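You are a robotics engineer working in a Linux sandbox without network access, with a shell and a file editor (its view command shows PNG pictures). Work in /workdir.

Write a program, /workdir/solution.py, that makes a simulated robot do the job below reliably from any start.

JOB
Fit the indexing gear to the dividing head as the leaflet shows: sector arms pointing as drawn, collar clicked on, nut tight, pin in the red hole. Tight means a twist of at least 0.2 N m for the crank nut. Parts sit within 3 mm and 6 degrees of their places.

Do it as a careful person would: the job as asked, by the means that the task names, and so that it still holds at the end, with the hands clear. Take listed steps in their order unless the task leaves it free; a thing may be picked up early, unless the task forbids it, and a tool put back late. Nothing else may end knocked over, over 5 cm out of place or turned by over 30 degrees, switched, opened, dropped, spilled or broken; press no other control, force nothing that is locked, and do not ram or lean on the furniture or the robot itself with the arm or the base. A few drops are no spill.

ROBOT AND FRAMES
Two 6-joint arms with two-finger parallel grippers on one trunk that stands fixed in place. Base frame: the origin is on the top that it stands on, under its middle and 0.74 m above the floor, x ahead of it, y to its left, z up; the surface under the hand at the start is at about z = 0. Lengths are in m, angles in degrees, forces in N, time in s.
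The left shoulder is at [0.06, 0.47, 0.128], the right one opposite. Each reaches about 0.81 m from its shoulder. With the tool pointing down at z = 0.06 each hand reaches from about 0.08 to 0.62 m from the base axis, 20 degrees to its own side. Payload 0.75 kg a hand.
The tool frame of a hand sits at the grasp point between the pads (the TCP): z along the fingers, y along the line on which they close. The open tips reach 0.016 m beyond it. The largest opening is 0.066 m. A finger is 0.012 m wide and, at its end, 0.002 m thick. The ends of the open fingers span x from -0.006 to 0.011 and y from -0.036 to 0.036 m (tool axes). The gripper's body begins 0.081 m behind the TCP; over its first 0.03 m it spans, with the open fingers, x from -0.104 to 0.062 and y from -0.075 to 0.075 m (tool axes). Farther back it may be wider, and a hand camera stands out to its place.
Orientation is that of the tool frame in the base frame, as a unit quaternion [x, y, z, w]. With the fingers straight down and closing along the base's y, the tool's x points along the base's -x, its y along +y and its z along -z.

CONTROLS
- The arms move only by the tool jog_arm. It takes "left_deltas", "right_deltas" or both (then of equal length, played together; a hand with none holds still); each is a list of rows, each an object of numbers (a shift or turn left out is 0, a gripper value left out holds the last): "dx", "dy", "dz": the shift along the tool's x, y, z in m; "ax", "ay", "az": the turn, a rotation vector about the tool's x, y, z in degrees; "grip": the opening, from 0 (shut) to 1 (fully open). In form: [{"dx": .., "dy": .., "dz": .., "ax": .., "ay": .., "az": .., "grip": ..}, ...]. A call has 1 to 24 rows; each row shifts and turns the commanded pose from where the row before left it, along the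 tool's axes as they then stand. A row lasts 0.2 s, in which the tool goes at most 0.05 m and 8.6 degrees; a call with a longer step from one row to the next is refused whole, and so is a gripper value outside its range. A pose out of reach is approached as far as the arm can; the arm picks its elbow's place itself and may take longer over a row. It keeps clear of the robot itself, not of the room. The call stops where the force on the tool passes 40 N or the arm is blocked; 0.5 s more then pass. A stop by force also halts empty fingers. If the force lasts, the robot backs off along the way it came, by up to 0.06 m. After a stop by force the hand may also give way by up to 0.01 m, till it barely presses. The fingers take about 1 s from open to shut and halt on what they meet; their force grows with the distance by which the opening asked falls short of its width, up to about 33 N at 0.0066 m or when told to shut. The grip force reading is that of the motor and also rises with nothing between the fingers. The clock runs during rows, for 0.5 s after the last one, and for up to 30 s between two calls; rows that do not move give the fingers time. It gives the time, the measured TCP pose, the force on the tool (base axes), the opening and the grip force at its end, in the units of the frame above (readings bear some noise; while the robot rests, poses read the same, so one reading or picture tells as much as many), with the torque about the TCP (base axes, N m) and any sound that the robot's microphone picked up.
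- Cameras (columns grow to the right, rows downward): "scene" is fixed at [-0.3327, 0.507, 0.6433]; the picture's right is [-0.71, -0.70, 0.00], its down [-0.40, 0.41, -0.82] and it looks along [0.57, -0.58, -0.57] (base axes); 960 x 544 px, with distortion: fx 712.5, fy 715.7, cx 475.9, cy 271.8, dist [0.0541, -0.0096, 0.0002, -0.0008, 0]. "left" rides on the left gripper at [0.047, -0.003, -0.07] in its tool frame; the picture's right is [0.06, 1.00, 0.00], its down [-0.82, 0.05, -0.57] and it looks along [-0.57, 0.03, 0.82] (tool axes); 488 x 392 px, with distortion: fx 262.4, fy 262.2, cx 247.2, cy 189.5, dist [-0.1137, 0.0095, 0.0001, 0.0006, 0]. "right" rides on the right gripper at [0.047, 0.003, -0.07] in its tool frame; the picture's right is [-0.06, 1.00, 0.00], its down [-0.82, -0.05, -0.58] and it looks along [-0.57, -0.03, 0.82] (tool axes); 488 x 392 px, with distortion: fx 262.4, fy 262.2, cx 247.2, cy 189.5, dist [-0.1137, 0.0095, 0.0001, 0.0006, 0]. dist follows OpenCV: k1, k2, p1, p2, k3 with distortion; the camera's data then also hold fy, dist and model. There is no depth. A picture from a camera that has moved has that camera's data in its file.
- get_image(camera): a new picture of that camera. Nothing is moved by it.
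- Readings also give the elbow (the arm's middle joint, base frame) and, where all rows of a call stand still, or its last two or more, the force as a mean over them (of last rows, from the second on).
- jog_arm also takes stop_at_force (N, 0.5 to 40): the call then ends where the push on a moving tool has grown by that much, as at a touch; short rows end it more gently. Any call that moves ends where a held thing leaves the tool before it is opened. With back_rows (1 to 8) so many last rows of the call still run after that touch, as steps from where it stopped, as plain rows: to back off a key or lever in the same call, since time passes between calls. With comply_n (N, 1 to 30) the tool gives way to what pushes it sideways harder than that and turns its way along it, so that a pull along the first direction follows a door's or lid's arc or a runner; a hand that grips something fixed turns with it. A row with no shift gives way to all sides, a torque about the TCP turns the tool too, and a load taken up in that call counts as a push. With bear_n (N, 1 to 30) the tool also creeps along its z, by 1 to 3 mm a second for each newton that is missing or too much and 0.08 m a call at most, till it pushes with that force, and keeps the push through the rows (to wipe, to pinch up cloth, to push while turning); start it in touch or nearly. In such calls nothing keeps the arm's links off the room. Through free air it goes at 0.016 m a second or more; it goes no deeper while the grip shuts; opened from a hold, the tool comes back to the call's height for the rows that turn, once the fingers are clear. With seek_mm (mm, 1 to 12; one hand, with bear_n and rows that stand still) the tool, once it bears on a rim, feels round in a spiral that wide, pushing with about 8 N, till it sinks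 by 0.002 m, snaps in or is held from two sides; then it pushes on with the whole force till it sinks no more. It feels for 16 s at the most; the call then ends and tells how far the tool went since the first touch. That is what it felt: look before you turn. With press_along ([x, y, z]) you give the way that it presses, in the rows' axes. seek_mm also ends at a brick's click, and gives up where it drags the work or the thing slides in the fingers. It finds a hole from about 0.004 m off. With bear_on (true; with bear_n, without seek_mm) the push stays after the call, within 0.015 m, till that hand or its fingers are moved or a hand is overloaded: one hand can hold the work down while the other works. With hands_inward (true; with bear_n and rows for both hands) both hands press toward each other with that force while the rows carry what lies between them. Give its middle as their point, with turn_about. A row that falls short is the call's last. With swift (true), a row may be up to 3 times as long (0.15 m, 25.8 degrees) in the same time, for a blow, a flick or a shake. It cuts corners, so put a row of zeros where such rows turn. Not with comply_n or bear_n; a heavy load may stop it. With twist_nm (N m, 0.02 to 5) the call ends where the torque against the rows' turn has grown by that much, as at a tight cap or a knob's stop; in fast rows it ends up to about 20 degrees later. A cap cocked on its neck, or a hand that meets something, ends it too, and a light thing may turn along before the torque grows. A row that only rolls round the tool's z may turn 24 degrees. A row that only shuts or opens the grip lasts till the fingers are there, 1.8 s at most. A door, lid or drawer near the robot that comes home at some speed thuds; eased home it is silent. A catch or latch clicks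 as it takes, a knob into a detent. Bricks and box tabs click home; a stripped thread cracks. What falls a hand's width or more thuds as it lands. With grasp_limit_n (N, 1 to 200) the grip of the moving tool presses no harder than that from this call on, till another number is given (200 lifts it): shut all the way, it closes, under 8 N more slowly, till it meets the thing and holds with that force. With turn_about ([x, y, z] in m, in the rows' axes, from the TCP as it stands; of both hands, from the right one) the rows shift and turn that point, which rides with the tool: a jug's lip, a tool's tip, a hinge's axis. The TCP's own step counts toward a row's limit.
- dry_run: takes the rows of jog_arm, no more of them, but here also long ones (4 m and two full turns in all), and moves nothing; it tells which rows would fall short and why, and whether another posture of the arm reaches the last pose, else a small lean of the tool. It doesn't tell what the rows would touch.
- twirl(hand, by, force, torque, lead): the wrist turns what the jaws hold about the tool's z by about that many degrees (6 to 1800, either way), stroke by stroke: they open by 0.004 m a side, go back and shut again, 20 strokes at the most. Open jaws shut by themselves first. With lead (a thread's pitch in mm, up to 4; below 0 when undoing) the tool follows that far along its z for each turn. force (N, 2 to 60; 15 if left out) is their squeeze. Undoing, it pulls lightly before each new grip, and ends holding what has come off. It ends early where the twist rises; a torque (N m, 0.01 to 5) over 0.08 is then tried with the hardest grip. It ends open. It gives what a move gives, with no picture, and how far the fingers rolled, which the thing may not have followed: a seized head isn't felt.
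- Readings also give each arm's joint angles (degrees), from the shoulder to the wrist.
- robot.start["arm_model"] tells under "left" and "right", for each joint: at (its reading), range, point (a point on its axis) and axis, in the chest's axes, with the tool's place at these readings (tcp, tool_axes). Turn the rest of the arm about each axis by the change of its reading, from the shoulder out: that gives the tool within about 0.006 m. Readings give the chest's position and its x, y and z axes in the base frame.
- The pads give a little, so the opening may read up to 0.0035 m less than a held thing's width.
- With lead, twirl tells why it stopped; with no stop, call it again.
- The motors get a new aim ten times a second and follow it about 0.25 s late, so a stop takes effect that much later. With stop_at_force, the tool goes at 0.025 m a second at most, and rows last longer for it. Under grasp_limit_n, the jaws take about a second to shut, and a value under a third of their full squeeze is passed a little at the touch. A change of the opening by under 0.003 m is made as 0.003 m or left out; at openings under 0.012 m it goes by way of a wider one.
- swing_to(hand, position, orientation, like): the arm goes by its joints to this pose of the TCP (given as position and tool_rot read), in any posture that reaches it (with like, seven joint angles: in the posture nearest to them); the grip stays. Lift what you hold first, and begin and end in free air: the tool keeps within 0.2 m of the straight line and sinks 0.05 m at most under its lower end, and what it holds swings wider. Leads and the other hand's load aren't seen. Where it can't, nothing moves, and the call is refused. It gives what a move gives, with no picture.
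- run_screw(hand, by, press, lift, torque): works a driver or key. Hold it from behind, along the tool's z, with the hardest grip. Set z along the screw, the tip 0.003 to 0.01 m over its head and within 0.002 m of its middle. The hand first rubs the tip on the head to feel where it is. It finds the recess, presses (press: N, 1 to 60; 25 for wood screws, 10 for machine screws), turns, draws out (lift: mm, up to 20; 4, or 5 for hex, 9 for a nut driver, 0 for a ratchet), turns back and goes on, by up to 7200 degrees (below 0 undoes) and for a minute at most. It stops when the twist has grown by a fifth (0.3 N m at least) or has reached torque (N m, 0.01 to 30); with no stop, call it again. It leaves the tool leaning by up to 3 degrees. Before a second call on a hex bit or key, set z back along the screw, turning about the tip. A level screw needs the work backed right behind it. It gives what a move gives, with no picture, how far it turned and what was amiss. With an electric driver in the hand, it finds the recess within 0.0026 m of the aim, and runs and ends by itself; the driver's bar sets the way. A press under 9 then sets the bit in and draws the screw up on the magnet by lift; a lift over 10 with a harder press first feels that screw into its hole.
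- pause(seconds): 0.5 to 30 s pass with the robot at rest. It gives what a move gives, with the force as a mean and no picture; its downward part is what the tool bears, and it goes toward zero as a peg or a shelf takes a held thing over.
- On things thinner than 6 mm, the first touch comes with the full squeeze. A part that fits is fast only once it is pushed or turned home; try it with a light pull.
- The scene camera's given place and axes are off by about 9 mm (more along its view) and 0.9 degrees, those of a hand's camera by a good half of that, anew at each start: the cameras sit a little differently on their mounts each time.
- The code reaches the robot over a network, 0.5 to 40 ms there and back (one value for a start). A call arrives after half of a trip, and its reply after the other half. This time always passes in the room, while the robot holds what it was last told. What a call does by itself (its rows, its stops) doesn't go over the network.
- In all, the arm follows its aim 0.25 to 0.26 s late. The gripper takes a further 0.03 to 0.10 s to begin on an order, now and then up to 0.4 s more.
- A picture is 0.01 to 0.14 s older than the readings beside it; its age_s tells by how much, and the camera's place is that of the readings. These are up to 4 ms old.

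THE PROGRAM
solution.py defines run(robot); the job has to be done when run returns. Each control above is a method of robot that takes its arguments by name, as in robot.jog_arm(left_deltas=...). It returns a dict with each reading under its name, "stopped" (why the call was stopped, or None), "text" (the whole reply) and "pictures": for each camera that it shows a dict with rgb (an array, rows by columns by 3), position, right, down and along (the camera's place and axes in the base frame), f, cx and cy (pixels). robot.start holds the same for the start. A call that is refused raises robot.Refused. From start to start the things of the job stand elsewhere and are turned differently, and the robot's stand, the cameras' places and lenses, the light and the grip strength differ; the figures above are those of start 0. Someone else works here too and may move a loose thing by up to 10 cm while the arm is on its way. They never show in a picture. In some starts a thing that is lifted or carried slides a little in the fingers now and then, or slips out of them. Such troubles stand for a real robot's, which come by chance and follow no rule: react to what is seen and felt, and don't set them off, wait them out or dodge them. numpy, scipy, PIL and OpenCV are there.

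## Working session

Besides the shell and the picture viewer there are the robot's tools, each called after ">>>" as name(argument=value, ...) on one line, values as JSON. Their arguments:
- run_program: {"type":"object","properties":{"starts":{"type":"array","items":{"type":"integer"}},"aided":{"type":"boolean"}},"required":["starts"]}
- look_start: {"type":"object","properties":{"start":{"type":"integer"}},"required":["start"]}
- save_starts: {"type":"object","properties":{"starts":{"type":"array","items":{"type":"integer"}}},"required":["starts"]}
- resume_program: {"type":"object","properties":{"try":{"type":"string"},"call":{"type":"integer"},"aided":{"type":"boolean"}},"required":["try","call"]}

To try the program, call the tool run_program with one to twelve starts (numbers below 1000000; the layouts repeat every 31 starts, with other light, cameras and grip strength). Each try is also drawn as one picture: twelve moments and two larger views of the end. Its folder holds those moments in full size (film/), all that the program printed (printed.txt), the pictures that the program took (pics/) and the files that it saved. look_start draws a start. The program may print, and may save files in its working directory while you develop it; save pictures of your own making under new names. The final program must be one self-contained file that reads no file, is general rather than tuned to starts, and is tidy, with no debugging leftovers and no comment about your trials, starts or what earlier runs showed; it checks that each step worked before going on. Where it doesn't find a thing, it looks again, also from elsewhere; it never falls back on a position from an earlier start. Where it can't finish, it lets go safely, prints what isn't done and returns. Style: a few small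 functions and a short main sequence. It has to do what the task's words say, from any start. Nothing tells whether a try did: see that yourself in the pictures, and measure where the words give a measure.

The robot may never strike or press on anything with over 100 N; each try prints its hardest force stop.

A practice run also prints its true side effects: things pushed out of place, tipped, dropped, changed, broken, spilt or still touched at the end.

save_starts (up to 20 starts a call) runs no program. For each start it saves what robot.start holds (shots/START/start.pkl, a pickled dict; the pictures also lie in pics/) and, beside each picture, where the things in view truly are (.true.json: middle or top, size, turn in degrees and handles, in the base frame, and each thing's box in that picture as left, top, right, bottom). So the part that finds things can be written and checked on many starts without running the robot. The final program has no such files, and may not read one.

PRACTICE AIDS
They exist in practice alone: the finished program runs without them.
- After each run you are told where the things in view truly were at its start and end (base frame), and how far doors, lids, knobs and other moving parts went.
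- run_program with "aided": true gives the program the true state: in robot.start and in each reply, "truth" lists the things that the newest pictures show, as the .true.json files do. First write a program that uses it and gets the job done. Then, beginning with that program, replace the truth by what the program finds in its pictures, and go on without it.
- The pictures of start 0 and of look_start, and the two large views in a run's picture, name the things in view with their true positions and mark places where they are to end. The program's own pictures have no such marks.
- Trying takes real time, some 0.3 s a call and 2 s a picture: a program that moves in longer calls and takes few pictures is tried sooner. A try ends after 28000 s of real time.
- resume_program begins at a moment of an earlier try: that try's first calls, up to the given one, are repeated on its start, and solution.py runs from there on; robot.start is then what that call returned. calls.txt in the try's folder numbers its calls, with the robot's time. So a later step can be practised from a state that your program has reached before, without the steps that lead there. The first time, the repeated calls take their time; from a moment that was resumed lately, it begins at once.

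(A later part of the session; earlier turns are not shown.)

```bash
cd /workdir && cat src/30_view.py src/35_find.py src/40_model.py
```

```text
# ---------------------------------------------------------------- pictures

class View:
    """A picture with its camera's pose; clear marks the pixels that no finger covers."""

    def __init__(self, picture, T):
        self.rgb, self.T = picture["rgb"], T
        self.K = np.array([[picture["f"], 0, picture["cx"]], [0, picture["fy"], picture["cy"]], [0, 0, 1]])
        self.dist = np.array(picture["dist"], float)
        self.clear = np.ones(self.rgb.shape[:2], np.uint8)
        grey = self.rgb[..., 1]
        self.white = np.median(self.rgb[grey >= np.percentile(grey, 70)], 0) + 1
        mix = np.float32([[0.33, 0.34, 0.33], [1.5, -1.5, 0], [0.6, 0.6, -1.2]])
        self.tones = cv2.GaussianBlur(np.sqrt(np.float32(self.rgb) + 8) @ mix.T, (0, 0), 0.7)

    def pixels(self, points):
        p = carry(inverse(self.T), points)
        x, y = np.moveaxis(np.clip(p[..., :2] / np.maximum(p[..., 2:], 1e-3), -1.4, 1.4), -1, 0)
        k1, k2, p1, p2, _ = self.dist
        r = x * x + y * y
        k = 1 + k1 * r + k2 * r * r + 2 * p1 * y + 2 * p2 * x
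        return np.stack([x * k + p2 * r, y * k + p1 * r], -1) * self.K.diagonal()[:2] + self.K[:2, 2]

    def rays(self, pixels):
        flat = cv2.undistortPointsIter(np.float64(pixels)[:, None], self.K, self.dist, None, None, (1, 20, 0))
        return np.c_[flat[:, 0], np.ones(len(flat))]

    def shows(self, points, screens=()):
        """Which points are in the picture, and not behind one of the screens, each a shape and its pose."""
        shown = sample(self.clear, self.pixels(points)[None])[0] > 0
        for shape, T in screens:
            shown &= ~hidden(shape, carry(inverse(T), points), carry(inverse(T), self.T[:3, 3]), 0.7)
        return shown


def sample(image, pixels):
    return cv2.remap(image, np.float32(pixels), None, cv2.INTER_LINEAR)


def nearest_edges(view, T, rows, reach):
    """Across each contour point, the likeliest edge: its pixel, its normal, how far off and how strong it is."""
    at = view.pixels(carry(T, rows[:, :3]))
    way = view.pixels(carry(T, rows[:, :3] + 0.1 * rows[:, 3:])) - at
    way /= length(way)[:, None] + 1e-9
    normal = way[:, ::-1] * (1, -1)
    offsets = np.arange(-reach - 1, reach + 1.1, 0.5)
    line = at[:, None] + normal[:, None] * offsets[:, None]
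    tones = sum(sample(view.tones, line + k * way[:, None]) for k in (-1, 0, 1)) / 3
    slope = length(tones[:, 2:] - tones[:, :-2])
    before, here, after = slope[:, :-2], slope[:, 1:-1], slope[:, 2:]
    peaks = here * (here >= before) * (here > after)
    best = np.arange(len(at)), (np.sqrt(peaks) * np.exp(-0.7 * (offsets[2:-2] / reach) ** 2)).argmax(1)
    bend = np.maximum(2 * here - before - after, 1e-6)
    off = offsets[2:-2][best[1]] + np.clip(0.25 * (after - before) / bend, -0.25, 0.25)[best]
    return at + normal * off[:, None], normal, off, peaks[best]


def visible_contour(view, shape, T, screens):
    rows = contour(shape, carry(inverse(T), view.T[:3, 3]))
    return rows[view.shows(carry(T, rows[:, :3]), screens)]


def fit(views, shape, guess, spread, reaches=(6, 4, 3, 2, 2), screens=()):
    """Lays a shape's contour on the edges in the views; gives its pose and the share of contour that matches.

    spread is how far each of the six nudges may be expected to go.
    """
    nudge, share = np.zeros(6), 0.0
    seen = [(view, rows) for view in views if len(rows := visible_contour(view, shape, guess, screens)) > 15]
    for reach in reaches if seen else ():
        T = nudged(guess, *nudge)
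        slopes, offs, strengths = [], [], []
        for view, rows in seen:
            edge, normal, off, strength = nearest_edges(view, T, rows, reach)
            moved = [view.pixels(carry(nudged(guess, *(nudge + step)), rows[:, :3])) for step in np.eye(6) * 0.01]
            slopes.append((((moved - edge) * normal).sum(-1) + off).T / 0.01)
            offs.append(off)
            strengths.append(strength)
        J, off, strength = np.vstack(slopes), np.concatenate(offs), np.concatenate(strengths)
        prior, step = 1 / np.square(spread), np.zeros(6)
        for scale in (reach, reach / 2, reach / 4, reach / 4):
            weight = np.minimum(strength / 0.5, 1) ** 2 / (1 + ((off - J @ step) / scale) ** 2)
            step = np.linalg.solve(J.T * weight @ J + np.diag(prior), J.T * weight @ off - prior * nudge)
        nudge += step
        share = np.mean((np.abs(off - J @ step) < 1) & (strength > 0.22))
    return nudged(guess, *nudge), share


# ---------------------------------------------------------------- finding things

BENCH = (-130, 510, -480, 480)
HUES = {"grey": (-0.03, -0.08), "gold": (0.06, 0.33), "brown": (0.25, 0.26), "red": (0.55, -0.05),
        "green": (-0.19, 0.27)}
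# The points that tell how a part is turned, the mix of tints in which they stand out, and by how much at least.
MARKS = {PLATE: ([(40, y, 4.8) for y in range(-3, 4)], (1, 0, 0), 0.04), GOLD: (POINTER, (1, 1, 0), 0.2),
         BLACK: (POINTER, (0, -1, -1), 0.27)}
# How a fallen part may lie if not upright, and at what heights.
UPSETS = {COLLAR: [pose(z=16.8, ry=90)], NUT: [pose(z=14, rx=180), pose(z=12.7, ry=90)],
          **dict.fromkeys((GOLD, BLACK), [pose(z=6.4, ry=-8.9) @ pose(rx=180)])}
HEIGHTS = (0, 8, 16, 26, 38, 50, 61, 72, 86)
TIPPED = [(0, 0), *(carry(pose(rz=a), (tilt, 0, 0))[:2] for tilt in (15, 35) for a in range(0, 360, 60))]


def top_view(view, area, z):
    """For a 1 mm grid over the area at height z: the pixel of each point, and how well the view shows it."""
    y, x = np.meshgrid(np.arange(area[2], area[3]), np.arange(area[0], area[1]))
    grid = np.dstack([x, y, np.full(x.shape, z)])
    pixels, distance = view.pixels(grid), length(grid - view.T[:3, 3])
    steep = (view.T[2, 3] - z) / distance
    return pixels, np.float32(sample(view.clear, pixels) * (steep > 0.5) * (200 * steep / distance) ** 2)


def edge_map(views, area, z):
    """The edges at height z on which the views agree, with their direction as a doubled angle."""
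    total, weights = 0, 0.02
    for view in views:
        pixels, weight = top_view(view, area, z)
        tones = cv2.GaussianBlur(sample(view.tones, pixels), (0, 0), 0.7)
        slope = np.gradient(tones, axis=0) + 1j * np.gradient(tones, axis=1)
        total = total + weight * (slope ** 2).sum(2) / ((np.abs(slope) ** 2).sum(2) + 0.12)
        weights = weights + weight
    return total / weights


def best_matches(edges, area, rows, turns, count=4):
    """The poses on the bench, turned by one of turns, at which a contour lies best on the edge map."""
    spectrum, best, best_turn = np.fft.fft2(edges), np.zeros(edges.shape), np.zeros(edges.shape)
    for turn in turns:
        points, ways = carry(pose(rz=turn), rows[:, :3]), carry(pose(rz=turn), rows[:, 3:])
        pattern = np.zeros_like(edges)
        pattern[tuple(np.int32(np.round(points[:, :2])).T)] = -(ways[:, 0] + 1j * ways[:, 1]) ** 2
        score = np.fft.ifft2(spectrum * np.fft.fft2(pattern).conj()).real / np.abs(pattern).sum()
        best_turn[score > best] = turn
        best = np.maximum(best, score)
    for _ in range(count):
        i, j = np.unravel_index(best.argmax(), best.shape)
        yield pose(area[0] + i, area[2] + j, rz=best_turn[i, j]), best[i, j]
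        best[max(i - 12, 0):i + 13, max(j - 12, 0):j + 13] = 0


def find_leaflet(views):
    """The pose of the leaflet's face, from the line on which it stands."""
    area = (230, *BENCH[1:])
    foot = np.array([(0, y, 0, 0, 1, 0) for y in range(-210, 210)])
    return next(best_matches(edge_map(views, area, 0), area, foot, np.arange(-20, 20, 0.25)))[0] @ pose(ry=-54)


def tints(views, points, screens=()):
    """How red, yellow and light each point is against the bench; nan where no view shows it."""
    found = [np.full((len(points), 3), np.nan)]
    for view in views:
        root = np.sqrt((sample(view.rgb, view.pixels(points)[None])[0] + 3.0) / view.white)
        light = root.mean(1, keepdims=True)
        found.append(np.where(view.shows(points, screens)[:, None], np.c_[-np.diff(root) / light, light], np.nan))
    return np.ma.median(np.ma.masked_invalid(found), 0).filled(np.nan)


def has_hue(views, part, T):
    tint = tints(views, carry(T, part.spots))
    tint = tint[~np.isnan(tint[:, 0]), :2]
    return len(tint) > 0 and min(HUES, key=lambda hue: length(np.median(tint, 0) - HUES[hue])) == part.hue


def nearest_views(views, point, count=4):
    showing = [view for view in views if view.shows(point[None])[0]]
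    return sorted(showing, key=lambda view: length(view.T[:3, 3] - point) ** 2 / view.T[2, 3])[:count]


def enough(part):
    """The share of its contour by which a part is known; the pin's bright shaft hardly shows against the bench."""
    return 0.38 if part is PIN else 0.55


def turned_to_mark(views, part, T, screens=()):
    """Yields a part's pose, turned so that its mark lies where the views show it, if they do."""
    spots, mix, least = MARKS[part]
    turned = [T @ pose(rz=a) for a in np.arange(0, 360, 1.5)]
    tint = np.ma.masked_invalid([tints(views, np.array([carry(T, p) for T in turned]), screens) @ mix for p in spots])
    contrast = (tint - np.ma.median(tint)).filled(0).mean(0)
    if contrast.max() > least:
        yield turned[contrast.argmax()]


def turned_to_nose(views, T):
    """The head's pose, turned half round if need be, so that its y points to the dark spindle nose."""
    def brightness(T):
        nose = carry(T, (0, 60, 30))
        return np.mean([sample(view.rgb, view.pixels([[nose]])) / view.white for view in nearest_views(views, nose, 8)])

    return min((T, T @ pose(rz=180)), key=brightness)


def likely_poses(views, part, area, rest):
    """Poses, resting in this way, at which the views show a part's outline and hue, each with a score."""
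    shape = part.shape[:2] if part is PLATE else part.shape[1:2] if part is HEAD else part.shape
    rows = contour(shape, carry(inverse(rest), (0, 0, 1e4)))
    rows = np.c_[carry(rest, rows[:, :3]), rows[:, 3:] @ rest[:3, :3].T]
    turns = [0] if part in (HEAD, PLATE, COLLAR, NUT) and abs(rest[2, 2]) > 0.5 else range(0, 360, 4)
    for T, score in best_matches(edge_map(views, area, np.median(rows[:, 2])), area, rows, turns):
        near = nearest_views(views, (T @ rest)[:3, 3])
        guesses = [T @ pose(rz=a) for a in range(0, 180, 15)] if part is HEAD else [T @ rest]
        for guess in turned_to_mark(near, part, T @ rest) if part is PLATE else guesses:
            if has_hue(near, part, guess):
                yield guess, score


def best(matches):
    return max(matches, key=lambda match: sum(match[1:]))


def fit_tipped(views, part, guess):
    """The best fit of a part that may be tipped any way from the guess."""
    spread = (4, 4, 4, 12, 12, 8)
    T, _ = best(fit(views, part.shape, nudged(guess, 0, 0, 0, *tip), spread, (10, 7, 5, 3)) for tip in TIPPED)
    return fit(views, part.shape, T, spread, (4, 3, 2, 2))


def search(views, part, area=BENCH, has_fallen=False):
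    """The pose of a part that lies somewhere in the area, or None. One that is not at rest must fit clearly better."""
    flat = part.rests + (UPSETS.get(part, []) if has_fallen else [])
    seeds = [seed for rest in flat for seed in likely_poses(views, part, area, rest)]
    found = [(*fit(nearest_views(views, T[:3, 3]), part.shape, T, (3, 3, 0.3, 0.1, 0.1, 4), (4, 3, 2)), score)
             for T, score in seeds]
    if has_fallen:
        raised = [pose(z=z) @ rest for z in HEIGHTS[1:] for rest in flat[len(part.rests) - 1:]]
        seeds += [seed for rest in raised for seed in likely_poses(views, part, area, rest)]
    for T, score in sorted(seeds, key=lambda seed: -seed[1])[:0 if part is HEAD else 6 if has_fallen else 1]:
        found.append((*fit_tipped(nearest_views(views, T[:3, 3]), part, T), score - 0.1))
    if DEBUG > 1: print("  search", part.name, [(np.round([*T[:3, 3], heading(T), lean(T)]).astype(int).tolist(), round(float(s), 2), round(float(c), 2)) for T, s, c in sorted(found, key=lambda f: -f[1] - f[2])[:4]])
    T, share, score = best(found + [(None, 0, 0)])
    if share < 0.55 or score < 0.1:
        return None
    return T @ pose(rz=np.degrees(np.arctan2(-T[2, 1], -T[2, 0]))) if part is PIN else T


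# ---------------------------------------------------------------- the arms' true geometry

SHOULDER, UPPER_ARM, FOREARM, HAND, OPEN = np.array([60, 470, 128]), (59.5, 0, 300), 300, 199.7, 66
TIP = np.array([3.5, 0, 15.7])
FINGER = np.array([(16.2, 19.7, -24), (8.36, 1.53, 16), (8.36, 0.07, 16), (-1.32, -0.08, 15.3), (-16, 4.1, -24.7)])


class Fingers:
    """The contour that the hand's camera sees of its fingers at an opening, from the middle of their tips."""
    hole = rim_only = True

    def __init__(self, width):
        self.lines = [(FINGER + (0, width / 2, 0)) * (1, side, 1) - TIP for side in (-1, 1)]

    def edges(self, eye):
        return np.array([np.r_[a + (b - a) * t, (b - a) / length(b - a)] for line in self.lines
                         for a, b, end in ((line[1], line[0], 0.5), (line[2], line[3], 0.9), (line[3], line[4], 0.5))
                         for t in np.linspace(0.1, end, 14)])

    def uncovered(self, view):
        """Marks the pixels that the fingers leave clear; the view's pose is given from the tips' middle."""
        clear = np.ones_like(view.clear)
        for line in self.lines:
            corners = view.pixels(line)
            corners[[0, -1]] += 4 * (corners[[0, -1]] - corners[[1, -2]])
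            cv2.fillPoly(clear, [np.int32(corners)], 0)
        return cv2.erode(clear, np.ones((9, 9)), borderValue=0)


class Linkage:
    """An arm's kinematics, with the errors of its joint readings and of its camera's mount."""

    def __init__(self, shoulder, mount):
        self.shoulder, self.mount = shoulder, mount
        self.errors = np.zeros(15)

    def forward(self, q):
        return (pose(*self.shoulder, rz=q[0]) @ pose(ry=q[1]) @ pose(*UPPER_ARM, ry=q[2]) @ pose(z=FOREARM, rz=q[3])
                @ pose(ry=q[4]) @ pose(z=HAND, rz=q[5]))

    def backward(self, T):
        wrist, upper = carry(T, (0, 0, -HAND)) - self.shoulder, length(UPPER_ARM)
        bend = np.arccos(np.clip((wrist @ wrist - upper ** 2 - FOREARM ** 2) / (2 * upper * FOREARM), -1, 1))
        kink = np.arctan2(UPPER_ARM[0], UPPER_ARM[2])
        lift = np.arctan2(length(wrist[:2]), wrist[2]) - np.angle(upper + FOREARM * np.exp(1j * bend))
        q = np.degrees([np.arctan2(wrist[1], wrist[0]), lift - kink, bend + kink])
        R = (pose(rz=q[0]) @ pose(ry=q[1] + q[2]))[:3, :3].T @ T[:3, :3]
        return np.r_[q, np.degrees(np.arctan2([R[1, 2], length(R[:2, 2]), R[2, 1]], [R[0, 2], R[2, 2], -R[2, 0]]))]

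    def elbow(self, q):
        return carry(pose(*self.shoulder, rz=q[0]) @ pose(ry=q[1]), (0, 0, UPPER_ARM[2]))

    def joint_error(self, q):
        return self.errors[:6] + np.r_[self.errors[6:9] * (q[:3] - (-0.15 * self.shoulder[1], 0, 95)) / 57, 0, 0, 0]

    def tips(self, q):
        """The true pose of the fingertips' middle at these joint readings."""
        return self.forward(q + self.joint_error(q)) @ pose(*TIP)

    def readings(self, T):
        q = self.backward(T @ pose(*-TIP))
        return q - self.joint_error(q)

    def camera(self, q):
        return self.tips(q) @ pose(*self.errors[9:]) @ self.mount

    def play(self, q):
        reach = length((self.forward(q)[:3, 3] - self.shoulder)[:2])
        return np.array([0.1, 0.35 + reach / 750, 0.42, 0.17, 0.2, 0.15])

    def line(self, start, end, pace, swing=8):
        """Tool poses along a straight line between two postures, which turn as the joints do."""
        A, B = self.forward(start), self.forward(end)
        count = int(max(length(gap(A, B)[:3]) / pace, lean(inverse(A) @ B) / 3)) + 2
        while True:
            way = np.array([self.forward(q) for q in np.linspace(start, end, count)])
            way[:, :3, 3] = np.linspace(A[:3, 3], B[:3, 3], count)
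            if (way[1:, :3, :3] * way[:-1, :3, :3]).sum((1, 2)).min() > 1 + 2 * np.cos(np.radians(swing)):
                return way
            count += count // 4 + 1


class HandView(View):
    """A picture from a hand's camera, placed by its arm's joint readings."""

    def __init__(self, picture, linkage, q, width):
        super().__init__(picture, linkage.mount)
        self.picture, self.linkage, self.q = picture, linkage, q
        self.clear = Fingers(width).uncovered(self)
        self.T = linkage.camera(q)


def bare_bench(view):
    """The bench from above: for each point its pixel, its brightness and whether it is seen to be bare."""
    pixels, weight = top_view(view, BENCH, 0)
    colour = cv2.GaussianBlur(np.float32(sample(view.rgb, pixels) / view.white), (0, 0), 1)
    grey = colour.mean(2) + 0.02
    bare = (weight > 0) & (grey > 0.5) & (np.ptp(colour, axis=2) < 0.3 * grey)
    return pixels, grey, cv2.erode(np.float32(bare), np.ones((7, 7)))


def bare_spots(views):
    """Places on the bench that are bare for some way round."""
    free = cv2.erode(sum(bare_bench(view)[2] for view in views), np.ones((95, 95)), borderValue=0)
    return np.argwhere(free[::30, ::30]) * 30 + BENCH[::2]


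def bench_marks(view):
    """Features of the bench's mottle: their places on the bench, their rays and their descriptors."""
    pixels, grey, bare = bare_bench(view)
    mottle = np.log(grey) - cv2.GaussianBlur(np.log(grey) * bare, (0, 0), 5) / (cv2.GaussianBlur(bare, (0, 0), 5) + 1e-6)
    marks, descriptors = cv2.SIFT_create(2000, contrastThreshold=0.02).detectAndCompute(
        np.uint8(np.clip(128 + 1500 * mottle * bare, 0, 255)), np.uint8(cv2.erode(bare, np.ones((7, 7)))))
    if len(marks) < 10:
        return None
    places = np.array([mark.pt for mark in marks])
    return places, view.rays(sample(np.float32(pixels), places[None])[0]), descriptors


def shared_marks(views):
    """Rows of two views' numbers and their two rays to the same spot on the bench."""
    marks, rows = [(i, found) for i, view in enumerate(views) if (found := bench_marks(view))], []
    for (i, first), (j, second) in combinations(marks, 2):
        pairs = np.array([(m.queryIdx, m.trainIdx) for m, rival in cv2.BFMatcher().knnMatch(first[2], second[2], 2)
                          if m.distance < 0.8 * rival.distance
                          and length(first[0][m.queryIdx] - second[0][m.trainIdx]) < 70])
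        if len(pairs) >= 15:
            agree = cv2.findHomography(first[0][pairs[:, 0]], second[0][pairs[:, 1]], cv2.RANSAC, 1.5)[1].ravel() > 0
            rows += [np.r_[i, j, first[1][a], second[1][b]] for a, b in pairs[agree] if agree.sum() >= 12]
    return np.array(rows)


def calibrate(views):
    """Finds the arms' errors for which all views agree on a level bench, and corrects the views' poses."""
    linkages, rows = list(dict.fromkeys(view.linkage for view in views)), shared_marks(views)
    if len(rows) < 200:
        raise Trouble("too little of the bench was seen to calibrate the arms")
    expected = np.tile([1.5, 0.7, 0.8, 4, 2, 3, 0.1, 0.5, 0.5, 0.5, 0.3, 0.5, 0.3, 0.5, 0.1], len(linkages))

    def misfit(errors, scale):
        for linkage, own in zip(linkages, np.split(errors * expected, len(linkages))):
            linkage.errors = own
        T = np.array([view.linkage.camera(view.q) for view in views])[np.int32(rows[:, :2])]
        rays = np.einsum("nkij,nkj->nki", T[..., :3, :3], rows[:, 2:].reshape(-1, 2, 3))
        spots = T[..., :2, 3] - rays[..., :2] * (T[..., 2, 3] / rays[..., 2])[..., None]
        off = (spots[:, 0] - spots[:, 1]) * 400 / T[..., 2, 3].sum(1, keepdims=True)
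        return np.r_[0.5 * (off / np.hypot(1, length(off) / scale)[:, None]).ravel(), errors]

    errors = np.zeros(len(expected))
    for scale in (20, 4, 1):
        errors = least_squares(misfit, errors, args=(scale,), method="lm", ftol=1e-4).x
    if DEBUG: print("calibrate", len(rows), np.median(np.abs(misfit(errors, 100))) * 2, np.round(errors * expected, 2).tolist())
    misfit(errors, 1)
    for view in views:
        view.T = view.linkage.camera(view.q)


def find_mount(mount, pictures):
    """The camera's true pose from the fingertips, out of pictures that show the open fingers."""
    views, fingers = [View(picture, mount) for picture in pictures], Fingers(OPEN)
    shifts, rows = np.mgrid[-18:19, -14:15, -24:25].reshape(3, -1).T, fingers.edges(None)[::3]
    outward = np.sign(rows[:, 1:2] * (np.abs(rows[:, 4:5]) - 0.25)) * (0, 0.7, 0)
    light = sum(view.tones[..., 0] for view in views)
    beside, on = (np.vstack([sample(light, views[0].pixels(points + some[:, None])) for some in np.split(shifts, 37)])
                  for points in (rows[:, :3] + outward, rows[:, :3] - outward))
    guess = pose(*shifts[(beside - on).sum(1).argmax()])
    T, share = fit(views, [fingers], guess, (3, 3, 3, 0.15, 0.1, 0.5), (4, 3, 2, 2))
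    if DEBUG: print("mount", np.round(gap(pose(), T), 2), round(share, 2))
    return inverse(T) @ mount
```

```bash
cd /workdir && cat src/50_arm.py src/55_room.py src/60_bench.py
```

```text
# ---------------------------------------------------------------- moving an arm

def camera_pose(picture):
    T = pose(*1000 * np.array(picture["position"]))
    T[:3, :3] = Rotation.from_matrix(np.c_[picture["right"], picture["down"], picture["along"]]).as_matrix()
    return T


def row(A, B):
    """The jog row from tool pose A to B."""
    step = gap(pose(), inverse(A) @ B) / (1000, 1000, 1000, 1, 1, 1)
    return dict(zip(("dx", "dy", "dz", "ax", "ay", "az"), step.tolist()))


class Arm:
    """One arm. Friction gives each joint some play about a sag, so its aim has to lead where it is to go."""

    def __init__(self, robot, side):
        self.robot, self.side, self.sign = robot, side, 1 if side == "left" else -1
        self.given_mount = inverse(self.tool(robot.start)) @ camera_pose(robot.start["pictures"][side])
        self.linkage = Linkage(SHOULDER * (1, self.sign, 1), pose(*-TIP) @ self.given_mount)
        self.replies = ""
        self.take_in(robot.start)
        self.aim, self.sag = self.q, np.zeros(6)
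        self.part, self.held, self.traces, self.is_shut = None, None, {}, False

    def tool(self, reply):
        turn = Rotation.from_quat(reply[self.side + "_tool_rot"]).as_rotvec(degrees=True)
        return pose(*1000 * np.array(reply[self.side + "_position"]), *turn)

    def take_in(self, reply):
        self.q = self.linkage.backward(self.tool(reply))
        self.width = 1000 * reply[self.side + "_gripper_width"]
        self.twist = reply[self.side + "_ft_torque"][2]
        self.replies += reply["text"]

    @property
    def tips(self):
        return self.linkage.tips(self.q)

    def jog(self, rows, **options):
        for first in range(0, len(rows), 24):
            reply = self.robot.jog_arm(**{self.side + "_deltas": rows[first:first + 24]}, **options)
            self.take_in(reply)
            if self.part:
                self.traces[self.part] = self.tips @ self.held
            if reply["stopped"] or "out of reach" in reply["text"]:
                if DEBUG: print('  stop', np.round(self.q), np.round(self.aim))
                self.aim, self.sag = self.q, np.zeros(6)
                if self.part and "left the tool" in reply["text"]:
                    name, self.part = self.part.name, None
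                    raise Trouble(f"the {name} slipped out of the fingers")
                return False
        return True

    def aim_at(self, *aims, pace=40, swing=8, **options):
        """Leads the aim along straight lines; tells whether it got there without a stop."""
        way = [self.linkage.forward(self.aim)]
        for aim in aims:
            way += list(self.linkage.line(self.aim, aim, pace, swing)[1:])
            self.aim = aim
        return self.jog([row(A, B) for A, B in zip(way, way[1:])] + [{"dz": 0}], **options)

    def step(self, T, pace=40):
        """One move toward a pose of the fingertips; the play is taken up first, so that they set off straight."""
        before, goal = self.q, self.linkage.readings(T)
        way, play = np.clip((goal - before) / (0.08, 0.25, 0.35, 0.3, 0.3, 0.3), -1, 1), self.linkage.play(goal)
        lead = np.abs(way) * self.sag + way * play + (1 - np.abs(way)) * (self.aim - before)
        if not self.aim_at(before + lead, goal + lead, pace=pace):
            raise Trouble(f"the {self.side} arm was stopped on its way")
        lag, moved = self.aim - self.q, self.q - before
        self.sag += np.clip(np.abs(moved) - 0.2, 0, 0.7) * (lag - np.sign(moved) * play - self.sag)
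        self.sag += 0.7 * (np.clip(self.sag, lag - play, lag + play) - self.sag)

    def settle(self, T, within=0.5, tries=8):
        for _ in range(tries):
            if length(gap(self.tips, T) * (1, 1, 0.5, 0.3, 0.3, 0.3)) < within:
                break
            self.step(T, 15)
            if DEBUG > 1: print("    settle", np.round(gap(self.tips, T), 2))

    def descend(self, T, heights=(8, 4, 0)):
        """Comes down in stages, so that the joints' play stays taken up on one side."""
        for height in heights:
            self.step(nudged(T, z=height), 3)
            if DEBUG > 1: print("    descend", height, gap(self.tips, T))

    def push(self, A, B, **options):
        """Moves the aim on as from pose A to B, wherever the fingers are held up."""
        return self.aim_at(self.aim + self.linkage.readings(B) - self.linkage.readings(A), pace=3, swing=3, **options)

    def relax(self):
        """Puts the aim in the middle of the joints' play, so that the hand neither creeps nor pulls."""
        self.aim_at(self.q + self.sag)

    def press(self, force, rows=10, **options):
        """Bears straight down with a force."""
        self.jog([{"dz": 0}] * rows, bear_n=force, press_along=(-self.tips[2, :3]).tolist(), **options)
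        self.aim = self.q

    def roll(self, to, swing=8, **options):
        """Turns the wrist alone; tells whether it got there without a stop."""
        return self.aim_at(np.r_[self.aim[:5], to], swing=swing, **options)

    def rise(self, height):
        start = self.tips
        for z in [z for z in (3, 10) if z < height] + [height]:
            self.step(nudged(start, z=z), 10 if z > 10 else 4)
            if DEBUG and z == 3: print("  rise", gap(start, self.tips)[:3])

    def grip(self, width):
        self.is_shut = width == 0
        self.jog([{"grip": min(float(width) / OPEN, 1)}, {"dz": 0}])

    def let_go(self, by):
        self.part = None
        if self.is_shut:
            self.grip(self.width + by)

    def look(self):
        picture = self.robot.get_image(camera=self.side)["pictures"][self.side]
        self.q = self.linkage.backward(camera_pose(picture) @ inverse(self.given_mount))
        return HandView(picture, self.linkage, self.q, self.width)


# ---------------------------------------------------------------- keeping clear

JOINT_RANGE = np.array([(-150, -60, 25, -160, 16, -168), (150, 62, 170, 160, 121, 168)])
ROBOT_BODY = [([Prism(53, 0, 70), Prism(34, 70, 114)], pose()), ([Prism(23, 0, 500)], pose(z=100, ry=-20)),
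              *(([Prism(105, 0, 12), Prism(82, 0, 150)], pose(60, y)) for y in (-470, 470))]
ELBOW_ROOM = 595
FINGER_BALLS = np.array([(0, 1.5, -4, 4), (-1, 3.5, -13, 7), (-2, 6, -27, 12), (-4, 11, -48, 19), (-4, 13, -78, 23)])
HAND_BALLS = np.array([*product((-27, -11, 5, 21), np.linspace(-69, 69, 9), (-103, -119), [7]),
                       (45, 0, -94, 17), (-52, 0, -140, 22), (-90, 0, -131, 31), (-3, 0, -155, 36)])


def balls(arm, q, width):
    """Balls (x, y, z, radius) that cover the fingers, what they hold, the hand and the forearm."""
    hand = np.vstack([HAND_BALLS, *((FINGER_BALLS + (0, width / 2, 0, 0)) * (1, side, 1, 1) for side in (-1, 1))])
    for prism in (prism for prism in arm.part.shape if not prism.hole) if arm.part else ():
        rim = carry(arm.held, [(x, y, prism.foot + 2) for x, y in prism.points[::8]])
        hand = np.vstack([hand, np.c_[rim, np.full(len(rim), 2)]])
    hand[:, :3] = carry(arm.linkage.tips(q), hand[:, :3])
    forearm = np.linspace(carry(arm.linkage.forward(q), (0, 0, -HAND)), arm.linkage.elbow(q), 6)
    return np.vstack([hand, np.c_[forearm, [48, 42, 38, 32, 32, 22]]])


def clearance(arm, q, width, obstacles):
    """The least distance of the arm from the obstacles, the bench and the walls; far below zero out of range."""
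    if (q < JOINT_RANGE[0]).any() or (q > JOINT_RANGE[1]).any():
        return -1000
    centres, radii = np.split(balls(arm, q, width), [3], axis=1)
    distance = (ELBOW_ROOM - np.abs(centres[:, 1])) / 2.5 + radii[:, 0]
    distance[:len(HAND_BALLS)] = np.minimum(distance, centres[:, 2])[:len(HAND_BALLS)]
    for shape, T in obstacles:
        local = carry(inverse(T), centres)
        distance = np.min([distance] + [prism.outside(local) for prism in shape if not prism.hole], 0)
    return (distance - radii[:, 0]).min()


# ---------------------------------------------------------------- the bench and what lies on it

SURVEY = [(290, 330, 160, 40, 10), (110, 200, 100, 60, -12), (60, 150, 150, 10, 10), (220, 130, 180, 30, 5),
          (110, 30, 150, 0, 10), (250, 20, 160, -10, -5), (210, 150, 150, -90, 10), (160, 230, 70, -60, 10),
          (270, 320, 170, -100, 10), (220, 70, 160, -170, 10), (90, 200, 135, -200, 5), (300, 300, 150, -180, -5)]
PARKING, OPEN_GROUND = np.array([300, 420, 170]), np.array([250, 160])
HOVER = 38


def around(T, radius):
    x, y = np.int32(T[:2, 3])
    return x - radius, x + radius, y - radius, y + radius


class Bench:
    """The two arms, and what they know of the things between them."""

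    def __init__(self, robot):
        self.arms = [Arm(robot, "left"), Arm(robot, "right")]
        self.fixtures, self.places, self.spots, self.failed = list(ROBOT_BODY), {}, [], []
        self.head, self.fitted, self.askew, self.busy = None, {HEAD: HEAD.shape}, {}, self.arms[0]

    @property
    def stack(self):
        """The shape of the head with all that is fitted to it."""
        return sum(self.fitted.values(), [])

    def survey(self):
        """Pictures of the whole bench from both hands."""
        views = []
        for arm, other in (self.arms, self.arms[::-1]):
            self.park(other)
            arm.rise(max(150 - arm.tips[2, 3], 0))
            arm.grip(OPEN)
            for x, y, z, turn, tilt in SURVEY:
                arm.step(down(x, y * arm.sign, z, turn * arm.sign, tilt))
                views.append(arm.look())
        return views

    def get_bearings(self):
        views = self.survey()
        if DEBUG: keep_survey(views)
        for linkage in (arm.linkage for arm in self.arms):
            linkage.mount = find_mount(linkage.mount, [view.picture for view in views if view.linkage is linkage])
        views = [HandView(view.picture, view.linkage, view.q, OPEN) for view in views]
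        calibrate(views)
        head = search(views, HEAD)
        if head is None:
            raise Trouble("the dividing head was not found")
        self.head = turned_to_nose(views, head)
        self.fixtures += [(HEAD_BULK, self.head), (LEAFLET, find_leaflet(views))]
        self.spots = bare_spots(views)
        self.places = {part: T for part in PARTS if (T := search(views, part)) is not None}

    def things(self, besides=None):
        loose = [(part.shape, T) for part, T in self.places.items() if part is not besides]
        return loose if self.head is None else loose + [(self.stack, self.head)]

    def room(self, arm, T, width, besides=None):
        return clearance(arm, arm.linkage.readings(T), width, self.fixtures + self.things(besides))

    def park(self, arm):
        goal = down(*PARKING * (1, arm.sign, 1))
        if length(gap(arm.tips, goal)) > 30:
            self.go(arm, goal)

    def go(self, arm, goal, heights=(50, 80, 109, 135, 170)):
        """Moves up, across and down, as low as keeps the arm clear, and if need be by way of open ground."""
        def vias(T, z):
            above = nudged(T, z=max(z - T[2, 3], 0))
            aside = nudged(above, *OPEN_GROUND * (1, arm.sign) - T[:2, 3])
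            return [above], [aside], [above, aside]

        def has_room(T, margin):
            near_ends = min(room - 3 + length(gap(end, T)[:2]) / 8 for end, room in ends)
            return self.room(arm, T, arm.width) > min(margin, near_ends)

        def is_clear(route, margin):
            q = [arm.linkage.readings(T) for T in route]
            way = np.vstack([arm.linkage.line(a, b, 15) for a, b in zip(q, q[1:])])
            return all(has_room(arm.linkage.tips(arm.linkage.backward(T)), margin) for T in way)

        ends = [(T, self.room(arm, T, arm.width)) for T in (arm.tips, goal)]
        routes = [[arm.tips, *out, *back[::-1], goal]
                  for z in heights for out, back in product(vias(arm.tips, z), vias(goal, z))]
        route = next((route for margin in (13, 3) for route in routes if is_clear(route, margin)), None)
        if route is None:
            raise Trouble(f"the {arm.side} arm has no clear way")
        for T in route[1:]:
            if length(gap(arm.tips, T)) > 3:
                arm.step(T, 20 if arm.part else 40)

    def reach(self, arm, goal, **options):
        self.park(self.arms[arm is self.arms[0]])
        self.busy = arm
        self.go(arm, goal, **options)

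    def ease(self, arm, T, width, besides=None):
        """How well an arm gets at a pose: the room that it has, less for stretch, twist and lean."""
        stretch = abs(length((T[:3, 3] - arm.linkage.shoulder)[:2]) - 350) / 100 + abs(arm.linkage.readings(T)[5]) / 150
        return np.minimum(self.room(arm, T, width, besides), (3, 6, 12)).sum() - stretch - (180 - lean(T)) / 4

    def easiest(self, arm, poses, width):
        return max(poses, key=lambda T: self.ease(arm, T, width))
```

```bash
cd /workdir && cat src/70_take.py
```

```text
# ---------------------------------------------------------------- taking a part

TURNS = range(0, 360, 15)
SEATS = {PLATE: pose(z=56.5), GOLD: pose(z=61.5, rz=-45), BLACK: pose(z=65, rz=-135), COLLAR: pose(z=70),
         CRANK: pose(z=78), NUT: pose(z=86), PIN: pose(40, 0, 98)}
# The heights over its seat at which a part may catch on an edge of the spindle, the crank or the plate.
RIMS = {PLATE: [38.5], GOLD: [33.5, 7], BLACK: [30, 3.5], COLLAR: [25, 7.5], CRANK: [17, 7.5], NUT: [9],
        PIN: [29, 21, 4.5]}
WIDTHS = {PLATE: 35.5, GOLD: 38, BLACK: 38, COLLAR: 34, CRANK: 25.5, NUT: 25.5, PIN: 15}
RESTS = {PLATE: [Prism(43, -24, -6)], **dict.fromkeys((GOLD, BLACK), [Prism(box(-22, 44, -14, 14, 1), -16, -6)])}
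# The plate is wider than the jaws open: one finger goes into its bore and one onto its rim.
# The black arm is taken askew, so that no finger comes down on the gold arm's pointer.
# The lying pin is taken aslant from behind, so that the hand can stand it upright and still see its tip.
GRASPS = {PLATE: [pose(rz=a) @ down(0, y, 0.3) for a in TURNS for y in (-28.85, 28.85)],
          GOLD: [down(0, 0, -0.5, a) for a in (0, 180, 45, 135, 225, 315)],
          BLACK: [down(0, 0, -0.5, a) for a in (45, 135, 225, 315)],
          COLLAR: [down(0, 0, 2.5, a) for a in TURNS],
          CRANK: [down(2, 0, 2, a) for a in (0, 180)],
          NUT: [down(0, 0, 4, a) for a in TURNS],
          PIN: [pose(ry=-90) @ down(0, 0, 0, 180, -28) @ pose(z=4.5)]}
# A part that cannot be taken like that is first pinched at one of these places and laid down elsewhere.
PINCHES = {PLATE: [pose(z=2) @ grasp for grasp in GRASPS[PLATE]],
           **dict.fromkeys((GOLD, BLACK), [down(0, 0, 2, a) for a in TURNS if abs(a % 180 - 90) > 30]),
           COLLAR: [down(0, 0, 4, a) for a in TURNS],
           CRANK: [down(x, 0, 4, a) for x in (2, 17) for a in (0, 180)],
           NUT: [down(0, 0, 8.5, a) for a in TURNS],
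           PIN: [pose(ry=-90) @ down(0, y, 0, a) for a in (0, 180, -15, 15, 165, 195) for y in (0, -3, 3)]}
OVERTURNED = pose(z=8, rx=180)
LEANS = [pose(rx=aside) @ pose(ry=tilt) for aside in (0, -9, 9) for tilt in range(-50, 51, 10)]


def opening(part):
    return WIDTHS[part] + 12


def is_at_rest(part, T):
    return any(length(T[2, :3] - rest[2, :3]) < 0.09 and abs(T[2, 3] - rest[2, 3]) < 4 for rest in part.rests)


def makeshifts(part, place):
    """Grasps from above for a part that lies anyhow, with the fingertips kept out of the bench."""
    corners = list(product((-5, 5), (-WIDTHS[part] / 2 - 3, WIDTHS[part] / 2 + 3), [0]))
    for pinch, leaning in product(PINCHES[part], LEANS):
        T = place @ pinch
        T = T @ pose(ry=np.degrees(np.arctan2(-T[2, 0], -T[2, 2]))) @ leaning
        T = T @ pose(4 * T[2, 0], 0, 5)
        too_low = -carry(T, corners)[:, 2].min()
        if too_low < 4:
            yield inverse(place) @ nudged(T, z=max(too_low, 0))


def choose_grasp(bench, part):
    """The best arm and grasp for a part, and whether that grasp will do to put it on."""
    def ease(arm, grasp):
        has_failed = any(arm is own and length(gap(place @ grasp, T)) < 25 for own, T in bench.failed)
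        return bench.ease(arm, place @ grasp, opening(part), part) - 1000 * has_failed

    def at_seat(arm, grasp):
        return 0 if part.is_round else bench.ease(arm, nudged(bench.head @ SEATS[part] @ grasp, z=45), OPEN)

    def righting(arm, grasp):
        return min(lean(part.rests[-1] @ grasp) - 130, 0) * 0.6

    place = bench.places[part]
    choices = [(GRASPS[part], at_seat, 7)] if is_at_rest(part, place) else []
    for grasps, use, needed in choices + [(list(makeshifts(part, place)), righting, -3)]:
        ranked = sorted(product(bench.arms, grasps), key=lambda choice: -ease(*choice) - use(*choice))
        for arm, grasp in ranked[:1]:
            if bench.room(arm, place @ grasp, opening(part), part) > needed and ease(arm, grasp) > -500:
                return arm, grasp, use is at_seat
    raise Trouble(f"no hand has room to take the {part.name}")


def close_in(bench, arm, part, grasp):
    """Brings the open fingers round a part under the camera's eye."""
    bench.reach(arm, nudged(bench.places[part] @ grasp, z=HOVER))
    arm.grip(opening(part))
    for height in (24, 16, 12):
        view = arm.look()
        T, share = fit([view], part.shape, bench.places[part], (3, 3, 0.2, 0.5, 0.5, 3), screens=bench.things(part))
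        if DEBUG: print("  close", note(part.name, view, [(part.shape, T)]), gap(bench.places[part], T), round(share, 2))
        if share < enough(part):
            arm.traces[part] = bench.places.pop(part)
            raise Trouble(f"the {part.name} is not where it was")
        bench.places[part] = T
        arm.descend(T @ grasp, [height])
    arm.descend(T @ grasp, (5, 0))
    arm.settle(T @ grasp, 1.2, 3)


def take(bench, part):
    """Picks a part up; tells whether it is held so that it can be put on."""
    arm, grasp, is_proper = choose_grasp(bench, part)
    if DEBUG: print("take", part.name, arm.side, is_proper, arm.linkage.readings(bench.places[part] @ grasp), round(180 - lean(bench.places[part] @ grasp)), round(bench.room(arm, bench.places[part] @ grasp, opening(part), part), 1))
    bench.failed.append((arm, bench.places[part] @ grasp))
    close_in(bench, arm, part, grasp)
    arm.grip(0)
    place = arm.traces[part] = bench.places.pop(part)
    if abs(arm.width - WIDTHS[part]) > 6:
        raise Trouble(f"the fingers missed the {part.name}")
    bench.failed.pop()
    bench.fixtures += [(RESTS[part], place)] if part in RESTS and is_at_rest(part, place) else []
    arm.part, arm.held = part, inverse(arm.tips) @ place
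    arm.rise(42)
    return is_proper


def weigh_up(arm, view):
    """Measures how the held part sits in the fingers, in which it may have slid."""
    guess = arm.tips @ arm.held
    T, share, _ = best([(*fit([view], arm.part.shape, guess, (2, 2, 0.3, 0.5, 0.7, 3), (8, 6, 4, 3, 2, 2)), 0.12),
                        (*fit_tipped([view], arm.part, guess), 0)])
    if DEBUG: print("  held", gap(arm.held, inverse(arm.tips) @ T), round(share, 2), round(arm.width, 1))
    if DEBUG and (share < enough(arm.part) or not _): print("  slid", note("slid", view, [(arm.part.shape, T)]), gap(arm.held, inverse(arm.tips) @ T), round(share, 2))
    if share < enough(arm.part) or length(gap(guess, T)[:3]) > 12:
        raise Trouble(f"the {arm.part.name} has slipped")
    arm.held = inverse(arm.tips) @ T


def on_bench(part, T):
    """A part's pose, raised or lowered till it just touches the bench."""
    corners = [(x, y, z) for prism in part.shape for x, y in prism.points for z in (prism.foot, prism.top)]
    return nudged(T, z=-carry(T, corners)[:, 2].min())


def spot_for(bench, arm):
    """A pose on the bare bench for the held part, as near upright as the hand can lean."""
    def worth(place):
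        return bench.ease(arm, place @ grasp, OPEN) + is_at_rest(part, place) * bench.ease(arm, place @ again, OPEN)

    part, grasp, again = arm.part, inverse(arm.held), GRASPS[arm.part][0]
    spots = sorted(bench.spots, key=lambda spot: length(spot - arm.tips[:2, 3]))[:40]
    for tilt in sorted(range(-130, 131, 3), key=abs):
        rest = part.rests[-1] @ grasp @ pose(ry=tilt + 1) @ arm.held
        if lean(rest @ grasp) > 117:
            rest = on_bench(part, rest)
            place = max((pose(*spot, rz=a) @ rest for spot in spots for a in TURNS[::2]), key=worth)
            if bench.room(arm, place @ grasp, OPEN) > 4:
                return place
    raise Trouble(f"there is no room to lay the {part.name} down")


def lay_down(bench, arm):
    part, place = arm.part, spot_for(bench, arm)
    goal = place @ inverse(arm.held)
    goal[2, 3] = max(goal[2, 3], np.abs(goal[2, :2]) @ (5, arm.width / 2))
    if DEBUG: print("  lay down", place[:3, 3], round(lean(place)), round(180 - lean(goal)), arm.linkage.readings(goal))
    bench.go(arm, nudged(goal, z=25))
    arm.descend(goal, (10, 4, 0.5))
    arm.let_go(14)
    if is_at_rest(part, place):
        bench.places[part] = place
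    arm.rise(45)


def is_on_spindle(bench, part, T):
    x, y, z = (inverse(bench.head @ SEATS[part]) @ T)[:3, 3]
    return np.hypot(x, y) < 8 and z < RIMS[part][0]


def put_away(bench, arm):
    """Frees the hand: a part that is on the spindle already stays there, any other is laid down."""
    if arm.part and arm.width > 6 and not is_on_spindle(bench, arm.part, arm.tips @ arm.held):
        lay_down(bench, arm)
    arm.let_go(10)


def views_round(bench, place, heights):
    """Pictures of a place from up to four sides, by the nearer arm."""
    arm, views = bench.arms[int(place[1, 3] < 0)], []
    for turn in (0, 90, 180, -90):
        spot = bench.easiest(arm, [pose(*place[:2, 3], z, rz=turn + a) @ down(x)
                                   for z in heights for x in (0, 30, -30, 60, -60) for a in (-20, 20)], OPEN)
        if bench.room(arm, spot, OPEN) > 8:
            bench.reach(arm, spot)
            arm.grip(OPEN)
            views.append(arm.look())
    return views


def look_for(bench, part):
    """Finds a part that has fallen or was moved: first near where it last was, then all over the bench."""
    last = bench.busy.traces.get(part, bench.head)
    views = views_round(bench, last, (150, 180))
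    place = search(views, part, around(last, 170), has_fallen=True)
    if place is None:
        place = search(views := bench.survey(), part, has_fallen=True)
    if DEBUG: keep_views(bench, part, views, last, place)
    if place is not None:
        views += views_round(bench, place, place[2, 3] + np.array([70, 100, 130]))
        place = search(views, part, around(place, 70), has_fallen=True)
        if DEBUG: keep_views(bench, part, views, last, place)
    if place is None:
        raise Trouble(f"the {part.name} was not found")
    # The collar's two faces look alike.
    is_reversed = part is COLLAR and place[:3, 2] @ last[:3, 2] < 0
    bench.places[part] = place @ OVERTURNED if is_reversed else place
```

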